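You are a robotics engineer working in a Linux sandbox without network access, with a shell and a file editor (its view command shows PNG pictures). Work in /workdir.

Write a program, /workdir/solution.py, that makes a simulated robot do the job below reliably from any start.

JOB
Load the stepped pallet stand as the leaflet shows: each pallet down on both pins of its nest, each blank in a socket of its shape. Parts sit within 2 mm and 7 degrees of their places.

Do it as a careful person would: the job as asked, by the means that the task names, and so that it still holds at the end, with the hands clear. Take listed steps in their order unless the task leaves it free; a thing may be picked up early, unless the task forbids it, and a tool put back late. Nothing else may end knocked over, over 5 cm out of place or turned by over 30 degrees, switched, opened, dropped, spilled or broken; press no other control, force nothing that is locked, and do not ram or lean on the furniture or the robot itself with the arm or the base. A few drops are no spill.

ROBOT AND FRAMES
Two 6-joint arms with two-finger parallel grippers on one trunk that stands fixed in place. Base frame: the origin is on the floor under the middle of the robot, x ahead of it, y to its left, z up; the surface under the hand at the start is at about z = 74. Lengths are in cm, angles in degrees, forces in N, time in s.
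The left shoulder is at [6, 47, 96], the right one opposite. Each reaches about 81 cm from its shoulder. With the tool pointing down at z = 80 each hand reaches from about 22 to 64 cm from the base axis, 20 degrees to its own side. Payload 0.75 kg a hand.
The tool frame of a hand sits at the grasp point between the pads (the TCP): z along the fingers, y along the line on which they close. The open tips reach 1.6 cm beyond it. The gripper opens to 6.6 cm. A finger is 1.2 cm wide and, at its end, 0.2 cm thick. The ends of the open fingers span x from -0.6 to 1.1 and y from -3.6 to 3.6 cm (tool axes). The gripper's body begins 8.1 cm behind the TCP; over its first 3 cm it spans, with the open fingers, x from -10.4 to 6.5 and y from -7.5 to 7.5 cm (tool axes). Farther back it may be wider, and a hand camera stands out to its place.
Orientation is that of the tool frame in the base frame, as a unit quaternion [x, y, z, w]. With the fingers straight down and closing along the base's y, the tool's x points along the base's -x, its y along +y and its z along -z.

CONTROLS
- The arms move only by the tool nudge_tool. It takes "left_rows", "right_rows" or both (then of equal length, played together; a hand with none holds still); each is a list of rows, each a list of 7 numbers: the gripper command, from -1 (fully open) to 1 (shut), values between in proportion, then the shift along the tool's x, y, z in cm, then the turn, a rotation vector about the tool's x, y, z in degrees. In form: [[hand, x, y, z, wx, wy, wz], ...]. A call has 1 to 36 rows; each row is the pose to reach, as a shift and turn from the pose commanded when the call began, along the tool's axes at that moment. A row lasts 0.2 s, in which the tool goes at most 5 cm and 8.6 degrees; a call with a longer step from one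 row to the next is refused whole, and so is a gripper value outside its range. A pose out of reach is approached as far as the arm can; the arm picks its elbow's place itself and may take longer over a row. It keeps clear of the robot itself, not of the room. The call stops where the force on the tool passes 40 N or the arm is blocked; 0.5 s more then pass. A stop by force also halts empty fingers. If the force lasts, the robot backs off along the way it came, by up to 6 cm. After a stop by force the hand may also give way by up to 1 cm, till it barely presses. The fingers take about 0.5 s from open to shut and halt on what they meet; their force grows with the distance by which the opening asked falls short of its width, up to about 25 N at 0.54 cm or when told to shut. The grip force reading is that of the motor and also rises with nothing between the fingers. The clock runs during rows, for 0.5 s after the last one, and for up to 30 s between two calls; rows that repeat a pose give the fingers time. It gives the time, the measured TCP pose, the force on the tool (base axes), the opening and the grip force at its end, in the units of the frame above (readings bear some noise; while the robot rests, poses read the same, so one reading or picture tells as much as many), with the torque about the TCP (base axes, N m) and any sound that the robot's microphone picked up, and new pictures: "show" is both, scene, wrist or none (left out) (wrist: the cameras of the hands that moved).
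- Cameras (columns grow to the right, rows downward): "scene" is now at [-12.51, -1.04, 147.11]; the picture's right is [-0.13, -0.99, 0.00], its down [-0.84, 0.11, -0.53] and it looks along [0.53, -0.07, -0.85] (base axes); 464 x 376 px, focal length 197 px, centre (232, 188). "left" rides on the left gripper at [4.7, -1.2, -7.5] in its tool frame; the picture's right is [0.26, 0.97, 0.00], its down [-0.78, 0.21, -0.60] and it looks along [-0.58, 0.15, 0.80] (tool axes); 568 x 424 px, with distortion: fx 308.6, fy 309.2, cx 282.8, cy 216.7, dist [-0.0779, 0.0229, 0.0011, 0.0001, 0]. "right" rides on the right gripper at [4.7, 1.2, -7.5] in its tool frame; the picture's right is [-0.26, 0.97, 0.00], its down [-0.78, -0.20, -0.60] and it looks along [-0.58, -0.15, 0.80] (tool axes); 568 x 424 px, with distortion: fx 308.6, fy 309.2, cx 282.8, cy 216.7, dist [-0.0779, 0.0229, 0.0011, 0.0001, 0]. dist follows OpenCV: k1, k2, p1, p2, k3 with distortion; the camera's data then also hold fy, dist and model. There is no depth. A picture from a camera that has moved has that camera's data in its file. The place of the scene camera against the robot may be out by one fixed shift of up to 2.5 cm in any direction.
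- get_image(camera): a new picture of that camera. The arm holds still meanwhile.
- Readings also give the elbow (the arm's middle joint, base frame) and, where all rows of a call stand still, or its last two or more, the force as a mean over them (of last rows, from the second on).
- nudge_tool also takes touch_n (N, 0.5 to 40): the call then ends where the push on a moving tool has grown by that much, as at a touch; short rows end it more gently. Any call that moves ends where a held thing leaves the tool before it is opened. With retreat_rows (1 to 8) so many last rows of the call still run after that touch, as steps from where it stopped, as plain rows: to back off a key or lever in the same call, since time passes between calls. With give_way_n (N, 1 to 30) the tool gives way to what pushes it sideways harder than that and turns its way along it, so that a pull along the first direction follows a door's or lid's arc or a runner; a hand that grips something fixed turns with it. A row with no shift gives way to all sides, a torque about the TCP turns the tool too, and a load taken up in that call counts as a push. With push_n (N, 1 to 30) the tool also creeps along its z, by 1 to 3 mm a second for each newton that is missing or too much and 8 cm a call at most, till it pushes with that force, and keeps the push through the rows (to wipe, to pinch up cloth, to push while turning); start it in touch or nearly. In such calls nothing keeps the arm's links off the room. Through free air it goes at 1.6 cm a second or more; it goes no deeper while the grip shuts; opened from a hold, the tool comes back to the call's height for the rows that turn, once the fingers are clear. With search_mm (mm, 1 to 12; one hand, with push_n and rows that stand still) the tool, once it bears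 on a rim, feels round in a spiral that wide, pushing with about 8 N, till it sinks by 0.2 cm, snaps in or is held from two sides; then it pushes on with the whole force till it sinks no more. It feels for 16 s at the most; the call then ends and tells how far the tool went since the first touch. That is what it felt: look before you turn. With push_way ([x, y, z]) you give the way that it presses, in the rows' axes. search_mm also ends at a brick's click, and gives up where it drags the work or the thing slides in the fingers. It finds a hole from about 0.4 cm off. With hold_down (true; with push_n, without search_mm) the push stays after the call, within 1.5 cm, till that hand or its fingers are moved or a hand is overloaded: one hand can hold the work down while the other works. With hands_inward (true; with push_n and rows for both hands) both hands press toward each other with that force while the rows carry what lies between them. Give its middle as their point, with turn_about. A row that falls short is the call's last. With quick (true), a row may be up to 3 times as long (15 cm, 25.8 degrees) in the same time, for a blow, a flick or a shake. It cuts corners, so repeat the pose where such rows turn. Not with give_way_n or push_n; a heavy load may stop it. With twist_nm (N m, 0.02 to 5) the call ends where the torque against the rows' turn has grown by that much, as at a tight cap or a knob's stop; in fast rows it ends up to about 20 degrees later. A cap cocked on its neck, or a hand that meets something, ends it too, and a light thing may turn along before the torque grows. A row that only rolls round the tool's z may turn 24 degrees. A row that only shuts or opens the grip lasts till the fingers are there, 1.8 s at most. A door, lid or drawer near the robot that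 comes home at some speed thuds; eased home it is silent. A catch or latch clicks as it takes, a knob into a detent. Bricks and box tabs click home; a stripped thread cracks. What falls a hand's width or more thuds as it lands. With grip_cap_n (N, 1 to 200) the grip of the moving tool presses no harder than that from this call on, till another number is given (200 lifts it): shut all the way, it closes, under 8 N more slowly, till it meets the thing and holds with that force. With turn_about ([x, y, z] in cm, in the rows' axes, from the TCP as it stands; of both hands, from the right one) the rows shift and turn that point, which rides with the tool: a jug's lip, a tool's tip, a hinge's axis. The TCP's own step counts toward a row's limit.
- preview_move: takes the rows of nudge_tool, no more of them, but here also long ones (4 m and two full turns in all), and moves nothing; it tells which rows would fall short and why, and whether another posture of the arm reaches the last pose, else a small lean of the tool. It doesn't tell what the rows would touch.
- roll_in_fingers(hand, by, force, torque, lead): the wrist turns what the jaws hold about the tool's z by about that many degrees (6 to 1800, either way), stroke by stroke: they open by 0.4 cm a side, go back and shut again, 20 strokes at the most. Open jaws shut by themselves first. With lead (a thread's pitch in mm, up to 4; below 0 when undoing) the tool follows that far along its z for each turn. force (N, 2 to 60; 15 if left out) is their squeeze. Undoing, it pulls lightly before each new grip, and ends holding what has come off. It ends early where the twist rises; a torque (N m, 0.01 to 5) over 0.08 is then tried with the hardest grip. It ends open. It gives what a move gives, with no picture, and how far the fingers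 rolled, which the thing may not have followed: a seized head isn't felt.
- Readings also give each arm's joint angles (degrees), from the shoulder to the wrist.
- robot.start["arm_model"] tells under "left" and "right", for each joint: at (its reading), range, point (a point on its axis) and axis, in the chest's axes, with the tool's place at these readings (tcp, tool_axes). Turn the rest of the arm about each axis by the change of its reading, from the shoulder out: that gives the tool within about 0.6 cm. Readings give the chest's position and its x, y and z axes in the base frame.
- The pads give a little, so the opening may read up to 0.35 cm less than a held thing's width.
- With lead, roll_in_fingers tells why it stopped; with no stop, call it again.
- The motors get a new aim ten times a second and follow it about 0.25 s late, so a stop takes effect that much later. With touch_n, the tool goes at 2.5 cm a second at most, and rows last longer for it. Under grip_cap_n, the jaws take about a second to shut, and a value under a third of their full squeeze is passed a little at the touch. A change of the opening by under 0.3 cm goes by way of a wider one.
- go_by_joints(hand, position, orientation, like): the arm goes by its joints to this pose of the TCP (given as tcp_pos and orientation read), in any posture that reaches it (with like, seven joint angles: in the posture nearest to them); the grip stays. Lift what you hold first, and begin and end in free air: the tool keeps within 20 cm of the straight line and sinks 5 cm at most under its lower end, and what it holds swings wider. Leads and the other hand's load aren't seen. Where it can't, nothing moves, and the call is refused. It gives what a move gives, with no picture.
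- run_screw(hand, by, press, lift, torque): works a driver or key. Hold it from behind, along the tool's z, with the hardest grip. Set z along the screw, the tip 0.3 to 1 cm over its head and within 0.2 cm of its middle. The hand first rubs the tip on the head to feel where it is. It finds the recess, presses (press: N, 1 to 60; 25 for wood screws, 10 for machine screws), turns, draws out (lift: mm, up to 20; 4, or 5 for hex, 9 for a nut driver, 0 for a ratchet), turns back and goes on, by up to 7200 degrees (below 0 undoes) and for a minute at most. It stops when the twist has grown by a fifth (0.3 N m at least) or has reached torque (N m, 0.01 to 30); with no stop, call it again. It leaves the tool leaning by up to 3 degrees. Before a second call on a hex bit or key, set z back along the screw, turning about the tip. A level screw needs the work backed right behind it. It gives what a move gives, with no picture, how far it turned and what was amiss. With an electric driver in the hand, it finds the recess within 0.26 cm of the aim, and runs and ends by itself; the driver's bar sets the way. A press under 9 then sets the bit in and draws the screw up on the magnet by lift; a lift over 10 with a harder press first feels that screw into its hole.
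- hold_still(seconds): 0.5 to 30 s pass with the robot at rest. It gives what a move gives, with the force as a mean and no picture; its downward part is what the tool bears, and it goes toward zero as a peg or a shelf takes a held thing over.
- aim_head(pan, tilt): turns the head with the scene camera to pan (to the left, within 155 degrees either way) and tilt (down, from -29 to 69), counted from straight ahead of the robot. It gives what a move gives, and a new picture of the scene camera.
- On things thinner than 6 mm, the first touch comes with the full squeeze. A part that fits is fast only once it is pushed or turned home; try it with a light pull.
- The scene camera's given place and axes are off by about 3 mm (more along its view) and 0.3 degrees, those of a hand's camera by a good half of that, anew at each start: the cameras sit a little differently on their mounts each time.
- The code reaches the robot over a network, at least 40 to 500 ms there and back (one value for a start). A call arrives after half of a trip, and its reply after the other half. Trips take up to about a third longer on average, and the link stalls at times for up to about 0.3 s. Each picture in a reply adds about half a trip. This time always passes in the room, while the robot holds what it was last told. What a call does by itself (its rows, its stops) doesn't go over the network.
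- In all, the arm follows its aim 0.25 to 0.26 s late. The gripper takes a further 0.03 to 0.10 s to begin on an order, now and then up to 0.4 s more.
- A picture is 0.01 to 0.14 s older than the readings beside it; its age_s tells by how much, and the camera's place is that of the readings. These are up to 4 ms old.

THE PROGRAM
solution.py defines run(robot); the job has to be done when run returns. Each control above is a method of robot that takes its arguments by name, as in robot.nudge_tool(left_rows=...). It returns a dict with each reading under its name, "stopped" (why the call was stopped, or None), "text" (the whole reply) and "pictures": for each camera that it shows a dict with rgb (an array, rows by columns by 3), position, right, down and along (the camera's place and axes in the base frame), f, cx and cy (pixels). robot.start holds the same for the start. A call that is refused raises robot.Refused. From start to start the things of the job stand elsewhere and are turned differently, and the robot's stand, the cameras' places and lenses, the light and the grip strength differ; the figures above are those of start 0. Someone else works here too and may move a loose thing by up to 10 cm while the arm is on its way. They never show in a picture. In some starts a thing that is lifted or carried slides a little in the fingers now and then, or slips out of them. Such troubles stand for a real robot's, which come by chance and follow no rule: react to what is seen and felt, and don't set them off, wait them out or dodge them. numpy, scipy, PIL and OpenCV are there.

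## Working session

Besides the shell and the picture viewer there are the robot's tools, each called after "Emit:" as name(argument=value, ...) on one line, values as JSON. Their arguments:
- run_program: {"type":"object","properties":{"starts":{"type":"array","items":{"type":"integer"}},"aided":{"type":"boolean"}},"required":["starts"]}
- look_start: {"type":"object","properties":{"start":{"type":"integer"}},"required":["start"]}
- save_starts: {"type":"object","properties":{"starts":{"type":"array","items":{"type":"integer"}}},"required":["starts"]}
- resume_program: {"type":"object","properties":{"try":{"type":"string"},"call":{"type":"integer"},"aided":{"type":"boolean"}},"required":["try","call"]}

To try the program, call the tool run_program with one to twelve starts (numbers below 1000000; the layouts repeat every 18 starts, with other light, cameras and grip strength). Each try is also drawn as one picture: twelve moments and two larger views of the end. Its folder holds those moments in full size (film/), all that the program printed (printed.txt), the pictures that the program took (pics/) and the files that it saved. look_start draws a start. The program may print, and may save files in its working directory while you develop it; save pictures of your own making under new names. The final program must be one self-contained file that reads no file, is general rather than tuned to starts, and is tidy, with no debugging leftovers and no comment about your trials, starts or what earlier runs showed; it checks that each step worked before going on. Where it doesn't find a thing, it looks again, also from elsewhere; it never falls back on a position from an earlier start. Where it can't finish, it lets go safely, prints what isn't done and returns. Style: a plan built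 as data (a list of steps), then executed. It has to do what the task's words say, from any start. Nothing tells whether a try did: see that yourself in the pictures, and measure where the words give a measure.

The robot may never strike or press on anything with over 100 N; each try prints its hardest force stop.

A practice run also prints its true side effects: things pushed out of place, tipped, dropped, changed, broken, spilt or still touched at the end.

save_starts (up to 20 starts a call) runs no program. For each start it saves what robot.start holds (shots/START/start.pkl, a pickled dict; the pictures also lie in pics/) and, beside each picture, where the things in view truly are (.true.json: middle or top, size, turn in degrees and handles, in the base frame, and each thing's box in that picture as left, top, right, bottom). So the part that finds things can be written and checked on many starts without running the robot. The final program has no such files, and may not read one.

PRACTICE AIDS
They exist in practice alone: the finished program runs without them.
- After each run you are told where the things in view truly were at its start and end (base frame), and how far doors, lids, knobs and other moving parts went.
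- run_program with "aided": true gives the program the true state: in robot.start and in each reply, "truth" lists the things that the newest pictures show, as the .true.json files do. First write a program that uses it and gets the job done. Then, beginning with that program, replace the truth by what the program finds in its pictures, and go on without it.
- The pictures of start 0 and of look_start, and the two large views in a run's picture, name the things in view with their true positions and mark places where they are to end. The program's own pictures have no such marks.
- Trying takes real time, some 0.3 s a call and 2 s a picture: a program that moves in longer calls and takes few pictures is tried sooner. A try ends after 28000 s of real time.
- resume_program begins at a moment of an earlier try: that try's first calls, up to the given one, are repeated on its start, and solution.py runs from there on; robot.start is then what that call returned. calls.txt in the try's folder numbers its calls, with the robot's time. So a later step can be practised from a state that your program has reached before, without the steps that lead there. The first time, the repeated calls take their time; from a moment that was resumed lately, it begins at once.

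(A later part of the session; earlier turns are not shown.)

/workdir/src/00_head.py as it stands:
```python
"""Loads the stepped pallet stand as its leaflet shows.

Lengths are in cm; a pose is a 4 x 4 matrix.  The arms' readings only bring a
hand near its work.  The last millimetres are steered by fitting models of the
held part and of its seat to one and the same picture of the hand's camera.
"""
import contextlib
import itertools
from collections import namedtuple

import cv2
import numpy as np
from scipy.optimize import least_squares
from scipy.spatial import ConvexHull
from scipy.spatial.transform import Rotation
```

Emit:
run_program(starts=[1,2,3,6,7,9,10,11,14,15], aided=true)

```text
start 1: the program ran to its end; ended at 1057 s after 640 calls; force stops 0; side effects: none; picture: runs/016_start1/film.png
truly, at the start (base frame, cm): blue pallet middle [35.1, -8.4, 75.2], turned -113.0 degrees; small aluminium block middle [56.6, -38.8, 75.7], turned -161.0 degrees; red pallet middle [36.0, -19.9, 75.2], turned 154.0 degrees; round brass blank middle [35.1, -58.5, 75.7], turned -14.0 degrees; green pallet middle [27.0, 4.8, 75.2], turned -4.0 degrees; hexagon steel blank middle [43.3, -76.5, 76.1], turned 167.0 degrees; green pallet middle [37.9, 4.8, 75.2], turned -137.0 degrees; hexagon steel blank middle [38.1, -75.0, 76.1], turned -156.0 degrees; blue pallet middle [47.5, 4.7, 75.2], turned 13.0 degrees; small aluminium block middle [34.5, -87.4, 75.7], turned -5.0 degrees; red pallet middle [45.0, -9.0, 75.2], turned 167.0 degrees; round brass blank middle [57.2, -56.9, 75.7], turned 114.0 degrees; red pallet middle [47.9, -18.0, 75.2], turned 75.0 degrees; round brass blank middle [55.6, -67.6, 75.7], turned 59.0 degrees; green pallet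 middle [23.6, -16.1, 75.2], turned -5.0 degrees; hexagon steel blank middle [38.0, -65.8, 76.1], turned 166.0 degrees
truly, at the end (base frame, cm): blue pallet middle [37.5, -40.0, 81.8], turned 90.0 degrees; small aluminium block middle [29.4, -30.0, 80.5], turned 90.0 degrees; red pallet middle [37.5, -50.0, 81.8], turned -90.0 degrees; round brass blank middle [29.3, -40.1, 80.5], turned -13.0 degrees; green pallet middle [37.5, -30.0, 81.8], turned -90.0 degrees; hexagon steel blank middle [45.7, -40.0, 86.5], turned 150.0 degrees; green pallet middle [45.7, -40.0, 84.8], turned -90.0 degrees; hexagon steel blank middle [31.6, -48.6, 80.6], turned -150.0 degrees; blue pallet middle [29.3, -30.0, 78.8], turned -90.0 degrees; small aluminium block middle [39.0, -39.0, 84.7], turned -89.0 degrees; red pallet middle [45.7, -30.0, 84.8], turned 90.0 degrees; round brass blank middle [37.6, -50.1, 83.5], turned 109.0 degrees; red pallet middle [29.3, -40.0, 78.8], turned -90.0 degrees; round brass blank middle [45.8, -30.0, 86.5], turned 63.0 degrees; green pallet middle [29.3, -50.0, 78.8], turned 90.0 degrees; hexagon steel blank middle [30.0, -13.8, 75.1], turned -22.0 degrees
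The stand is loaded.

start 2: the program ran to its end; ended at 1426 s after 729 calls; force stops 0; side effects: none; picture: runs/016_start2/film.png
truly, at the start (base frame, cm): blue pallet middle [24.5, 13.0, 75.2], turned -103.0 degrees; small aluminium block middle [58.5, -19.8, 75.7], turned 126.0 degrees; red pallet middle [36.0, 7.8, 75.2], turned -103.0 degrees; round brass blank middle [29.3, -65.0, 75.7], turned -156.0 degrees; green pallet middle [28.3, 28.5, 75.2], turned 20.0 degrees; hexagon steel blank middle [56.0, -46.8, 75.7], turned 136.0 degrees; green pallet middle [54.1, 34.2, 75.2], turned -18.0 degrees; blue pallet middle [35.1, 18.2, 75.2], turned 4.0 degrees; small aluminium block middle [56.9, -29.4, 75.7], turned -173.0 degrees; red pallet middle [55.9, -11.2, 75.2], turned -132.0 degrees; round brass blank middle [41.7, -54.7, 76.1], turned -58.0 degrees; red pallet middle [53.5, 5.0, 75.2], turned 57.0 degrees; round brass blank middle [41.3, -32.8, 75.7], turned 29.0 degrees; green pallet middle [41.0, 29.1, 75.2], turned 123.0 degrees; hexagon steel blank middle [32.9, -42.0, 76.1], turned 7.0 degrees; blue pallet middle [46.2, 14.3, 75.2], turned 121.0 degrees
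truly, at the end (base frame, cm): blue pallet middle [45.7, -25.0, 84.8], turned 90.0 degrees; small aluminium block middle [28.8, -3.4, 81.7], turned 90.0 degrees; red pallet middle [37.5, -25.0, 81.8], turned -90.0 degrees; round brass blank middle [45.7, -5.0, 86.5], turned -159.0 degrees; green pallet middle [45.7, -15.0, 84.8], turned -90.0 degrees; hexagon steel blank middle [46.2, -11.3, 83.5], turned 90.0 degrees; green pallet middle [37.5, -5.0, 81.8], turned 90.0 degrees; hexagon steel blank middle [30.2, -25.0, 81.7], turned 151.0 degrees; blue pallet middle [37.5, -15.0, 81.8], turned -90.0 degrees; small aluminium block middle [37.5, -15.0, 83.5], turned 90.0 degrees; red pallet middle [45.7, -5.0, 84.8], turned 90.0 degrees; round brass blank middle [37.5, -25.0, 83.5], turned -59.0 degrees; red pallet middle [29.3, -15.0, 78.8], turned 90.0 degrees; round brass blank middle [29.3, -15.0, 80.5], turned 31.0 degrees; green pallet middle [29.3, -25.0, 78.8], turned 90.0 degrees; hexagon steel blank middle [37.5, -5.0, 83.5], turned -29.0 degrees
The stand is loaded.

start 3: the program ran to its end; ended at 1155 s after 689 calls; force stops 0; side effects: none; picture: runs/016_start3/film.png
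truly, at the start (base frame, cm): blue pallet middle [29.5, 2.5, 75.2], turned -70.0 degrees; small aluminium block middle [36.1, -69.0, 76.1], turned 119.0 degrees; red pallet middle [31.4, -5.9, 75.2], turned -95.0 degrees; round brass blank middle [56.7, -41.0, 75.7], turned 129.0 degrees; green pallet middle [26.6, 14.3, 75.2], turned -105.0 degrees; hexagon steel blank middle [36.4, -63.3, 76.1], turned 44.0 degrees; green pallet middle [37.4, 13.4, 75.2], turned -175.0 degrees; hexagon steel blank middle [36.3, -48.3, 75.7], turned -119.0 degrees; blue pallet middle [43.3, 1.6, 75.2], turned 178.0 degrees; small aluminium block middle [58.5, -48.4, 75.7], turned -13.0 degrees; red pallet middle [55.6, -27.1, 75.2], turned 147.0 degrees; round brass blank middle [41.0, -52.8, 76.1], turned 2.0 degrees; red pallet middle [56.1, -5.6, 75.2], turned 172.0 degrees; round brass blank middle [38.8, -78.6, 75.7], turned -116.0 degrees; green pallet middle [45.9, 17.5, 75.2], turned -150.0 degrees; hexagon steel blank middle [22.3, -47.6, 75.7], turned -75.0 degrees
truly, at the end (base frame, cm): blue pallet middle [45.7, -40.0, 84.8], turned -90.0 degrees; small aluminium block middle [35.6, -35.6, 80.3], turned 17.0 degrees; red pallet middle [45.7, -20.0, 84.8], turned -90.0 degrees; round brass blank middle [29.3, -30.0, 80.5], turned 127.0 degrees; green pallet middle [37.5, -20.0, 81.8], turned 90.0 degrees; hexagon steel blank middle [45.7, -30.0, 86.5], turned 30.0 degrees; green pallet middle [45.7, -30.0, 84.8], turned -90.0 degrees; hexagon steel blank middle [37.5, -20.0, 83.5], turned -90.0 degrees; blue pallet middle [37.5, -30.0, 81.8], turned 90.0 degrees; small aluminium block middle [47.5, -34.3, 83.3], turned 23.0 degrees; red pallet middle [29.3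, -30.0, 78.8], turned -90.0 degrees; round brass blank middle [37.5, -40.0, 83.5], turned 3.0 degrees; red pallet middle [37.5, -40.0, 81.8], turned -90.0 degrees; round brass blank middle [45.7, -20.0, 86.5], turned -112.0 degrees; green pallet middle [29.3, -40.0, 78.8], turned 90.0 degrees; hexagon steel blank middle [26.5, -49.4, 75.1], turned 169.0 degrees
The stand is loaded.

start 6: the program ran to its end; ended at 1413 s after 694 calls; force stops 0; side effects: none; picture: runs/016_start6/film.png
truly, at the start (base frame, cm): blue pallet middle [23.0, 1.9, 75.2], turned 69.0 degrees; small aluminium block middle [53.9, -52.1, 75.7], turned 147.0 degrees; red pallet middle [21.8, -9.6, 75.2], turned -106.0 degrees; round brass blank middle [59.0, -52.5, 75.7], turned -114.0 degrees; green pallet middle [24.8, 18.6, 75.2], turned 167.0 degrees; hexagon steel blank middle [53.1, -74.9, 75.7], turned -25.0 degrees; green pallet middle [50.0, 15.5, 75.2], turned -62.0 degrees; blue pallet middle [52.4, 4.4, 75.2], turned 162.0 degrees; small aluminium block middle [42.6, -61.6, 76.1], turned -113.0 degrees; red pallet middle [35.3, -5.1, 75.2], turned 38.0 degrees; round brass blank middle [28.7, -61.7, 76.1], turned -112.0 degrees; red pallet middle [57.6, -21.9, 75.2], turned 58.0 degrees; round brass blank middle [29.2, -80.2, 75.7], turned 35.0 degrees; green pallet middle [55.4, -8.4, 75.2], turned -164.0 degrees; hexagon steel blank middle [51.2, -69.6, 75.7], turned 104.0 degrees; blue pallet middle [39.8, 10.8, 75.2], turned 35.0 degrees
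truly, at the end (base frame, cm): blue pallet middle [45.7, -40.0, 84.8], turned -90.0 degrees; small aluminium block middle [32.7, -29.6, 80.7], turned 87.0 degrees; red pallet middle [29.3, -30.0, 78.8], turned 90.0 degrees; round brass blank middle [37.6, -40.0, 83.5], turned -87.0 degrees; green pallet middle [29.3, -40.0, 78.8], turned 90.0 degrees; hexagon steel blank middle [45.7, -30.0, 86.5], turned -30.0 degrees; green pallet middle [37.5, -20.0, 81.8], turned -90.0 degrees; hexagon steel blank middle [29.9, -39.6, 81.0], turned 30.0 degrees; blue pallet middle [37.5, -30.0, 81.8], turned 90.0 degrees; small aluminium block middle [29.4, -20.0, 80.5], turned 90.0 degrees; red pallet middle [45.7, -20.0, 84.8], turned -90.0 degrees; round brass blank middle [29.2, -30.0, 80.5], turned -114.0 degrees; red pallet middle [37.5, -40.0, 81.8], turned -90.0 degrees; round brass blank middle [45.7, -20.0, 86.5], turned 33.0 degrees; green pallet middle [45.7, -30.0, 84.8], turned 90.0 degrees; hexagon steel blank middle [38.1, -20.1, 84.0], turned 90.0 degrees
The stand is loaded.

start 7: the program ran to its end; ended at 1155 s after 668 calls; force stops 0; side effects: none; picture: runs/016_start7/film.png
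truly, at the start (base frame, cm): blue pallet middle [22.4, 7.5, 75.2], turned -86.0 degrees; small aluminium block middle [26.6, -58.5, 76.1], turned -98.0 degrees; red pallet middle [24.0, -3.4, 75.2], turned -121.0 degrees; round brass blank middle [56.8, -35.8, 75.7], turned 8.0 degrees; green pallet middle [29.2, 18.4, 75.2], turned 40.0 degrees; hexagon steel blank middle [40.6, -56.3, 76.1], turned -64.0 degrees; green pallet middle [43.1, 26.8, 75.2], turned 97.0 degrees; hexagon steel blank middle [54.0, -54.2, 75.7], turned 95.0 degrees; blue pallet middle [33.9, 9.1, 75.2], turned -102.0 degrees; small aluminium block middle [31.3, -61.8, 76.1], turned 40.0 degrees; red pallet middle [36.2, -1.3, 75.2], turned -61.0 degrees; round brass blank middle [42.8, -46.4, 75.7], turned -152.0 degrees; red pallet middle [47.1, -0.9, 75.2], turned -103.0 degrees; round brass blank middle [39.9, -67.7, 76.1], turned -53.0 degrees; green pallet middle [57.3, -7.3, 75.2], turned 170.0 degrees; hexagon steel blank middle [44.7, -69.1, 76.1], turned 60.0 degrees
truly, at the end (base frame, cm): blue pallet middle [45.7, -35.0, 84.8], turned 90.0 degrees; small aluminium block middle [29.3, -15.0, 80.5], turned -90.0 degrees; red pallet middle [37.5, -35.0, 81.8], turned 90.0 degrees; round brass blank middle [29.3, -25.0, 80.5], turned 40.0 degrees; green pallet middle [37.5, -15.0, 81.8], turned -90.0 degrees; hexagon steel blank middle [36.5, -20.3, 79.9], turned -157.0 degrees; green pallet middle [29.3, -35.0, 78.8], turned 90.0 degrees; blue pallet middle [37.5, -25.0, 81.8], turned 90.0 degrees; small aluminium block middle [37.5, -25.0, 83.5], turned -90.0 degrees; red pallet middle [45.7, -15.0, 84.8], turned -90.0 degrees; round brass blank middle [45.7, -15.0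, 86.5], turned -152.0 degrees; red pallet middle [29.3, -25.0, 78.8], turned -89.0 degrees; round brass blank middle [37.6, -35.0, 83.5], turned -55.0 degrees; green pallet middle [45.7, -25.0, 84.8], turned 90.0 degrees; hexagon steel blank middle [29.0, -48.7, 75.1], turned 147.0 degrees; blue pallet middle [29.3, -15.0, 78.8], turned 90.0 degrees
The stand is loaded.

start 9: the program ran to its end; ended at 1327 s after 750 calls; force stops 0; side effects: none; picture: runs/016_start9/film.png
truly, at the start (base frame, cm): blue pallet middle [30.4, 39.9, 75.2], turned 75.0 degrees; small aluminium block middle [33.3, -60.1, 76.1], turned -174.0 degrees; red pallet middle [22.8, 5.2, 75.2], turned -104.0 degrees; round brass blank middle [41.2, -58.4, 76.1], turned 178.0 degrees; green pallet middle [26.3, 29.4, 75.2], turned 72.0 degrees; green pallet middle [42.6, 23.4, 75.2], turned 55.0 degrees; hexagon steel blank middle [38.2, -34.3, 75.7], turned -170.0 degrees; blue pallet middle [26.6, 17.1, 75.2], turned 147.0 degrees; small aluminium block middle [41.2, -49.9, 76.1], turned -67.0 degrees; red pallet middle [37.6, 4.6, 75.2], turned -92.0 degrees; round brass blank middle [26.4, -36.5, 75.7], turned -69.0 degrees; red pallet middle [52.9, 25.6, 75.2], turned -79.0 degrees; round brass blank middle [54.2, -46.6, 75.7], turned -36.0 degrees; green pallet middle [50.8, 36.6, 75.2], turned -99.0 degrees; hexagon steel blank middle [52.1, -37.4, 75.7], turned -172.0 degrees; blue pallet middle [50.8, 11.0, 75.2], turned 112.0 degrees
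truly, at the end (base frame, cm): blue pallet middle [45.7, -25.0, 84.8], turned -90.0 degrees; small aluminium block middle [37.6, -15.0, 83.5], turned 90.0 degrees; red pallet middle [45.7, -5.0, 84.8], turned 90.0 degrees; round brass blank middle [37.6, -25.0, 83.5], turned 178.0 degrees; green pallet middle [37.5, -5.0, 81.8], turned -90.0 degrees; hexagon steel blank middle [37.5, -5.0, 83.5], turned 30.0 degrees; green pallet middle [29.3, -25.0, 78.8], turned -90.0 degrees; hexagon steel blank middle [31.0, -19.3, 76.9], turned 92.0 degrees; blue pallet middle [29.3, -5.0, 78.8], turned -90.0 degrees; small aluminium block middle [45.8, -25.0, 86.5], turned -90.0 degrees; red pallet middle [37.5, -25.0, 81.8], turned -90.0 degrees; round brass blank middle [29.3, -15.0, 80.5], turned -69.0 degrees; red pallet middle [29.3, -15.0, 78.8], turned -90.0 degrees; round brass blank middle [45.7, -5.0, 86.5], turned 138.0 degrees; green pallet middle [45.7, -15.0, 84.8], turned 90.0 degrees; hexagon steel blank middle [45.7, -15.0, 86.5], turned 150.0 degrees
Stopped: the right arm stopped (stopped in row 7 (right hand): the held thing left the tool; the commanded pose is now the measured one). Not done: spill

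start 10: the program ran to its end; ended at 1175 s after 682 calls; force stops 0; side effects: none; picture: runs/016_start10/film.png
truly, at the start (base frame, cm): blue pallet middle [26.8, 0.7, 75.2], turned -69.0 degrees; small aluminium block middle [48.1, -75.6, 75.7], turned 139.0 degrees; red pallet middle [21.8, -9.8, 75.2], turned -120.0 degrees; round brass blank middle [33.5, -77.7, 75.7], turned 35.0 degrees; green pallet middle [40.5, 13.0, 75.2], turned -10.0 degrees; hexagon steel blank middle [49.1, -50.1, 75.1], turned 23.0 degrees; green pallet middle [29.7, 12.7, 75.2], turned 95.0 degrees; blue pallet middle [43.5, 2.7, 75.2], turned 99.0 degrees; small aluminium block middle [50.7, -58.4, 75.7], turned -85.0 degrees; red pallet middle [44.1, -9.1, 75.2], turned -99.0 degrees; round brass blank middle [56.5, -70.8, 75.7], turned -99.0 degrees; red pallet middle [55.9, -9.6, 75.2], turned -53.0 degrees; round brass blank middle [59.3, -43.5, 75.7], turned -89.0 degrees; green pallet middle [50.7, 12.5, 75.2], turned -121.0 degrees; hexagon steel blank middle [25.4, -65.8, 76.1], turned -39.0 degrees; blue pallet middle [57.1, -25.1, 75.2], turned -176.0 degrees
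truly, at the end (base frame, cm): round brass blank middle [37.6, -40.0, 83.5], turned 37.0 degrees; hexagon steel blank middle [30.1, -41.2, 81.7], turned 31.0 degrees; green pallet middle [37.5, -20.0, 81.8], turned 90.0 degrees; blue pallet middle [37.5, -30.0, 81.8], turned -90.0 degrees; red pallet middle [37.5, -40.0, 81.8], turned 90.0 degrees; round brass blank middle [29.3, -29.9, 80.5], turned -100.0 degrees; red pallet middle [29.3, -30.0, 78.8], turned -90.0 degrees; green pallet middle [29.3, -40.0, 78.8], turned 90.0 degrees; blue pallet middle [29.3, -20.0, 78.8], turned 90.0 degrees; small aluminium block middle [31.6, -4.6, 75.1], turned 156.0 degrees; peg board middle [48.5, 78.5, 75.3], turned -90.0 degrees; grey blank tray middle [31.0, -60.2, 74.8], turned -89.0 degrees
The stand is loaded.

start 11: the program ran to its end; ended at 1367 s after 760 calls; force stops 0; side effects: none; picture: runs/016_start11/film.png
truly, at the start (base frame, cm): blue pallet middle [52.0, -4.8, 75.2], turned -64.0 degrees; small aluminium block middle [62.8, -56.9, 75.7], turned 104.0 degrees; red pallet middle [36.7, -9.4, 75.2], turned -62.0 degrees; round brass blank middle [46.9, -46.9, 75.7], turned -145.0 degrees; green pallet middle [46.6, 13.1, 75.2], turned 97.0 degrees; hexagon steel blank middle [35.3, -60.1, 76.1], turned 23.0 degrees; green pallet middle [61.5, 17.8, 75.2], turned 121.0 degrees; blue pallet middle [45.7, 3.8, 75.2], turned -92.0 degrees; small aluminium block middle [56.3, -69.8, 76.1], turned 42.0 degrees; red pallet middle [63.5, -4.0, 75.2], turned 65.0 degrees; round brass blank middle [53.3, -80.0, 75.7], turned -93.0 degrees; red pallet middle [67.6, -39.0, 75.2], turned 76.0 degrees; round brass blank middle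 [30.5, -39.6, 75.7], turned -82.0 degrees; green pallet middle [61.6, 6.3, 75.2], turned 7.0 degrees; blue pallet middle [36.1, 9.8, 75.2], turned 167.0 degrees
truly, at the end (base frame, cm): blue pallet middle [55.7, -40.0, 84.8], turned 90.0 degrees; small aluminium block middle [46.5, -25.4, 79.9], turned -25.0 degrees; red pallet middle [47.5, -40.0, 81.8], turned -90.0 degrees; round brass blank middle [39.3, -30.0, 80.5], turned -145.0 degrees; green pallet middle [55.7, -30.0, 84.8], turned -90.0 degrees; hexagon steel blank middle [55.8, -30.0, 86.5], turned 30.0 degrees; green pallet middle [47.5, -20.0, 81.8], turned 90.0 degrees; hexagon steel blank middle [47.5, -20.0, 83.5], turned -89.0 degrees; blue pallet middle [39.3, -20.0, 78.8], turned -90.0 degrees; small aluminium block middle [35.8, -24.8, 76.9], turned 121.0 degrees; red pallet middle [39.3, -30.0, 78.8], turned -90.0 degrees; round brass blank middle [47.5, -40.0, 83.5], turned -95.0 degrees; red pallet middle [55.7, -20.0, 84.8], turned -90.0 degrees; round brass blank middle [55.7, -20.0, 86.5], turned -66.0 degrees; green pallet middle [39.3, -40.0, 78.8], turned 90.0 degrees; hexagon steel blank middle [38.5, -41.1, 81.7], turned -91.0 degrees
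The stand is loaded.

start 14: the program ran to its end; ended at 1114 s after 569 calls; force stops 0; side effects: none; picture: runs/016_start14/film.png
truly, at the start (base frame, cm): blue pallet middle [63.3, 34.8, 75.2], turned -166.0 degrees; small aluminium block middle [47.1, -46.1, 76.1], turned 143.0 degrees; red pallet middle [36.9, 9.2, 75.2], turned -177.0 degrees; round brass blank middle [65.5, -20.4, 75.7], turned -106.0 degrees; green pallet middle [32.1, 23.2, 75.2], turned 141.0 degrees; hexagon steel blank middle [36.7, -45.2, 76.1], turned 43.0 degrees; green pallet middle [42.8, 37.8, 75.2], turned -120.0 degrees; hexagon steel blank middle [38.9, -51.5, 76.1], turned 31.0 degrees; blue pallet middle [46.9, 9.6, 75.2], turned -171.0 degrees; red pallet middle [41.9, 18.8, 75.2], turned -64.0 degrees; round brass blank middle [36.0, -34.4, 75.9], turned -8.0 degrees; red pallet middle [60.6, 6.8, 75.2], turned -36.0 degrees; round brass blank middle [50.9, -51.7, 76.1], turned -119.0 degrees; green pallet middle [60.8, 25.8, 75.2], turned -106.0 degrees; blue pallet middle [56.7, 16.8, 75.2], turned -95.0 degrees; small aluminium block middle [38.3, -65.6, 75.7], turned -111.0 degrees
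truly, at the end (base frame, cm): blue pallet middle [39.3, -5.0, 78.8], turned -90.0 degrees; small aluminium block middle [55.7, -25.0, 86.5], turned 90.0 degrees; red pallet middle [55.7, -5.0, 84.8], turned 90.0 degrees; green pallet middle [55.7, -15.0, 84.8], turned 90.0 degrees; hexagon steel blank middle [55.7, -15.0, 86.5], turned -150.0 degrees; green pallet middle [47.5, -5.0, 81.8], turned 90.0 degrees; hexagon steel blank middle [39.3, -25.0, 80.5], turned 29.0 degrees; blue pallet middle [55.7, -25.0, 84.8], turned -90.0 degrees; red pallet middle [47.5, -25.0, 81.8], turned -90.0 degrees; round brass blank middle [47.5, -25.0, 83.5], turned 4.0 degrees; red pallet middle [39.3, -15.0, 78.8], turned -90.0 degrees; round brass blank middle [55.7, -5.0, 86.5], turned 15.0 degrees; green pallet middle [39.3, -25.0, 78.8], turned 90.0 degrees; hexagon steel blank middle [47.5, -5.0, 83.5], turned 89.0 degrees; blue pallet middle [47.5, -15.0, 81.8], turned -90.0 degrees; small aluminium block middle [47.5, -15.0, 83.5], turned 90.0 degrees
Stopped: no round blank can be taken. Not done: seat the blank of nest A-2; seat the blank of nest A-1; inspect the stand; spill

start 15: the program ran to its end; ended at 1377 s after 751 calls; force stops 0; side effects: none; picture: runs/016_start15/film.png
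truly, at the start (base frame, cm): blue pallet middle [25.6, 18.2, 75.2], turned -98.0 degrees; small aluminium block middle [64.6, -22.5, 75.7], turned 64.0 degrees; red pallet middle [26.0, 6.8, 75.2], turned -80.0 degrees; round brass blank middle [42.4, -55.5, 76.1], turned 87.0 degrees; green pallet middle [40.5, 5.6, 75.2], turned -14.0 degrees; hexagon steel blank middle [44.9, -47.4, 76.1], turned -33.0 degrees; green pallet middle [33.0, 26.9, 75.2], turned -108.0 degrees; hexagon steel blank middle [24.8, -39.0, 76.1], turned 161.0 degrees; blue pallet middle [47.8, 15.9, 75.2], turned -80.0 degrees; small aluminium block middle [62.6, -30.6, 75.7], turned 150.0 degrees; red pallet middle [35.4, 35.6, 75.2], turned -73.0 degrees; round brass blank middle [43.4, -62.2, 75.7], turned -97.0 degrees; red pallet middle [51.0, 7.5, 75.2], turned 91.0 degrees; round brass blank middle [60.6, -47.3, 75.7], turned -124.0 degrees; green pallet middle [61.8, 7.2, 75.2], turned 129.0 degrees; hexagon steel blank middle [52.9, -54.1, 75.7], turned -23.0 degrees
truly, at the end (base frame, cm): blue pallet middle [42.5, -15.0, 81.8], turned -90.0 degrees; small aluminium block middle [37.4, -3.6, 81.2], turned -90.0 degrees; red pallet middle [50.7, -5.0, 84.8], turned 90.0 degrees; round brass blank middle [34.4, -14.9, 80.5], turned 83.0 degrees; green pallet middle [50.7, -15.0, 84.8], turned -90.0 degrees; hexagon steel blank middle [42.6, -5.0, 83.5], turned -90.0 degrees; green pallet middle [42.5, -5.0, 81.8], turned 90.0 degrees; hexagon steel blank middle [35.5, -24.9, 81.7], turned 150.0 degrees; blue pallet middle [50.7, -25.0, 84.8], turned -90.0 degrees; red pallet middle [34.3, -15.0, 78.8], turned 90.0 degrees; round brass blank middle [50.8, -4.9, 86.5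], turned -125.0 degrees; green pallet middle [34.3, -25.0, 78.8], turned -90.0 degrees; hexagon steel blank middle [50.4, -15.5, 87.0], turned -30.0 degrees; blue pallet middle [34.3, -5.0, 78.8], turned -90.0 degrees; small aluminium block middle [50.3, -25.0, 86.7], turned 90.0 degrees
The stand is loaded.
```

```bash
cd /workdir; export OMP_NUM_THREADS=1 OPENBLAS_NUM_THREADS=1; cat dev/sum.sh; dev/sum.sh 016 170 14; wc -l src/*.py; cat build.sh
```

```text
#!/bin/sh
# summary of a run number
for d in $(ls -d /workdir/runs/$1_start* | sort -V); do f=$d/out.txt; echo "== $(basename $d) picks $(grep -c PICK $f) wig $(grep -c WIGG $f) sights $(grep -c ' sight ' $f) last: $(grep STEP $f | tail -1)"; grep -E "TROUBLE|LOST|SLID|FAILED|DOUBTED \[\(" $f | cut -c1-${2:-100} | head -${3:-12}; done
== 016_start1 picks 37 wig 2 sights 98 last: 565 916 STEP spill
491 788 DOUBTED [('blue', (2, 2)), ('green', (2, 1)), ('red', (2, 0)), ('red', (1, 2)), ('blue', (1, 1)), ('green', (1, 0)), ('green', (0, 2)), ('red', (0, 1)), ('blue', 
== 016_start2 picks 41 wig 7 sights 98 last: 654 1278 STEP spill
580 1122 DOUBTED [('blue', (2, 2)), ('green', (2, 1)), ('red', (2, 0)), ('red', (1, 2)), ('blue', (1, 1)), ('green', (1, 0)), ('green', (0, 2)), ('red', (0, 1)), ('blue',
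== 016_start3 picks 38 wig 5 sights 106 last: 614 1019 STEP spill
64 135   SLID 0.44 0.73 [ 0.2  -0.01  0.11 -0.02  0.75 -0.18]
396 677   SLID 0.48 0.83 [ -0.19  -0.08   0.09  -0.17 -14.83   0.34]
430 716   SLID 0.73 0.90 [ 0.54  0.03 -0.2   0.15 15.7   0.16]
540 897 DOUBTED [('blue', (2, 2)), ('green', (2, 1)), ('red', (2, 0)), ('red', (1, 2)), ('blue', (1, 1)), ('green', (1, 0)), ('green', (0, 2)), ('red', (0, 1)), ('blue', 
== 016_start6 picks 42 wig 0 sights 84 last: 613 1238 STEP spill
537 1090 DOUBTED [('blue', (2, 2)), ('green', (2, 1)), ('red', (2, 0)), ('red', (1, 2)), ('blue', (1, 1)), ('green', (1, 0)), ('green', (0, 2)), ('red', (0, 1)), ('blue',
== 016_start7 picks 41 wig 1 sights 76 last: 593 1024 STEP spill
519 898 DOUBTED [('blue', (2, 2)), ('green', (2, 1)), ('red', (2, 0)), ('red', (1, 2)), ('blue', (1, 1)), ('green', (1, 0)), ('green', (0, 2)), ('red', (0, 1)), ('blue', 
== 016_start9 picks 42 wig 13 sights 113 last: 744 1311 STEP spill
199 396 TROUBLE the part does not come down on the bench 
202 399   SLID 0.32 0.71 [-0.16 -0.01  0.73 -0.35 -3.01  0.02]
286 553   SLID 0.41 0.72 [-0.1  -0.03  0.61  0.24 -1.52 -0.02]
670 1168 DOUBTED [('blue', (2, 2)), ('green', (2, 1)), ('red', (2, 0)), ('red', (1, 2)), ('blue', (1, 1)), ('green', (1, 0)), ('green', (0, 2)), ('red', (0, 1)), ('blue',
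749 1324 FAILED Traceback (most recent call last):
== 016_start10 picks 39 wig 2 sights 96 last: 601 1024 STEP spill
99 209   SLID 0.10 0.67 [ 0.24  0.02 -0.    0.25 23.59 -0.1 ]
116 240 TROUBLE the part is not under the hand 
117 243 LOST red [44.3  -9.01 75.58]
527 892 DOUBTED [('blue', (2, 2)), ('green', (2, 1)), ('red', (2, 0)), ('red', (1, 2)), ('blue', (1, 1)), ('green', (1, 0)), ('green', (0, 2)), ('red', (0, 1)), ('blue', 
== 016_start11 picks 42 wig 8 sights 103 last: 684 1228 STEP spill
129 303   SLID 0.47 0.63 [ 0.16 -0.02  0.07 -0.34 -0.26 -0.17]
400 765   SLID 0.18 0.89 [ 0.28 -0.06  0.05  0.17 -0.64  0.03]
610 1096 DOUBTED [('blue', (2, 2)), ('green', (2, 1)), ('red', (2, 0)), ('red', (1, 2)), ('blue', (1, 1)), ('green', (1, 0)), ('green', (0, 2)), ('red', (0, 1)), ('blue',
== 016_start14 picks 24 wig 7 sights 87 last: 535 1009 STEP seat the blank of nest A-2
40 113 TROUBLE the part is not where it was 
41 116 LOST brass [ 65.52 -20.47  75.33]
170 360 TROUBLE the right arm stopped (its fingers are empty) 
171 362 LOST red [42.42 -0.86 85.06]
345 673   SLID 0.23 0.46 [ 0.25  0.07  0.38 -0.29  0.48  0.02]
347 676   SLID 0.44 0.73 [-0.51 -0.11  0.65  2.06 -4.32  0.05]
463 883 TROUBLE the right arm stopped (its fingers are empty) 
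464 884 TROUBLE the right arm stopped (stopped in row 1 (right hand): the held thing left the tool; the commanded pose is now the measured one) 
465 886 LOST aluminium [ 37.93 -65.58  78.05]
535 1009 LOST brass [ 64.56 -15.47  75.61]
538 1019 TROUBLE no round blank can be taken 
538 1019 LOST brass [ 64.63 -15.51  75.89]
540 1025 TROUBLE no round blank can be taken 
540 1025 LOST brass [ 64.62 -15.5   75.95]
== 016_start15 picks 44 wig 8 sights 102 last: 676 1232 STEP spill
50 138 TROUBLE the left arm stopped (its fingers are empty) 
51 140 LOST blue [40.8  12.38 80.12]
267 541 TROUBLE the part is not where it was 
268 545 LOST green [26.57  4.34 75.23]
447 839 TROUBLE the fingers met something 
448 841 LOST aluminium [ 62.85 -31.15  75.58]
600 1079 DOUBTED [('blue', (2, 2)), ('green', (2, 1)), ('red', (2, 0)), ('red', (1, 2)), ('blue', (1, 1)), ('green', (1, 0)), ('green', (0, 2)), ('red', (0, 1)), ('blue',
    15 src/00_head.py
   189 src/10_geometry.py
   196 src/20_models.py
   175 src/30_vision.py
    98 src/35_find.py
   296 src/40_arm.py
   124 src/45_room.py
   183 src/50_parts.py
   195 src/55_world.py
   141 src/60_grasp.py
   190 src/70_scout.py
   264 src/80_loader.py
    42 src/90_run.py
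  2108 total
#!/bin/sh
# usage: build.sh [extra files]  -> development build
cd /workdir; (cat src/00_head.py dev/tracer.py; for f in src/[1-9]*.py "$@"; do echo; echo; cat $f; done) > solution.py; python3 dev/lint.py solution.py
```

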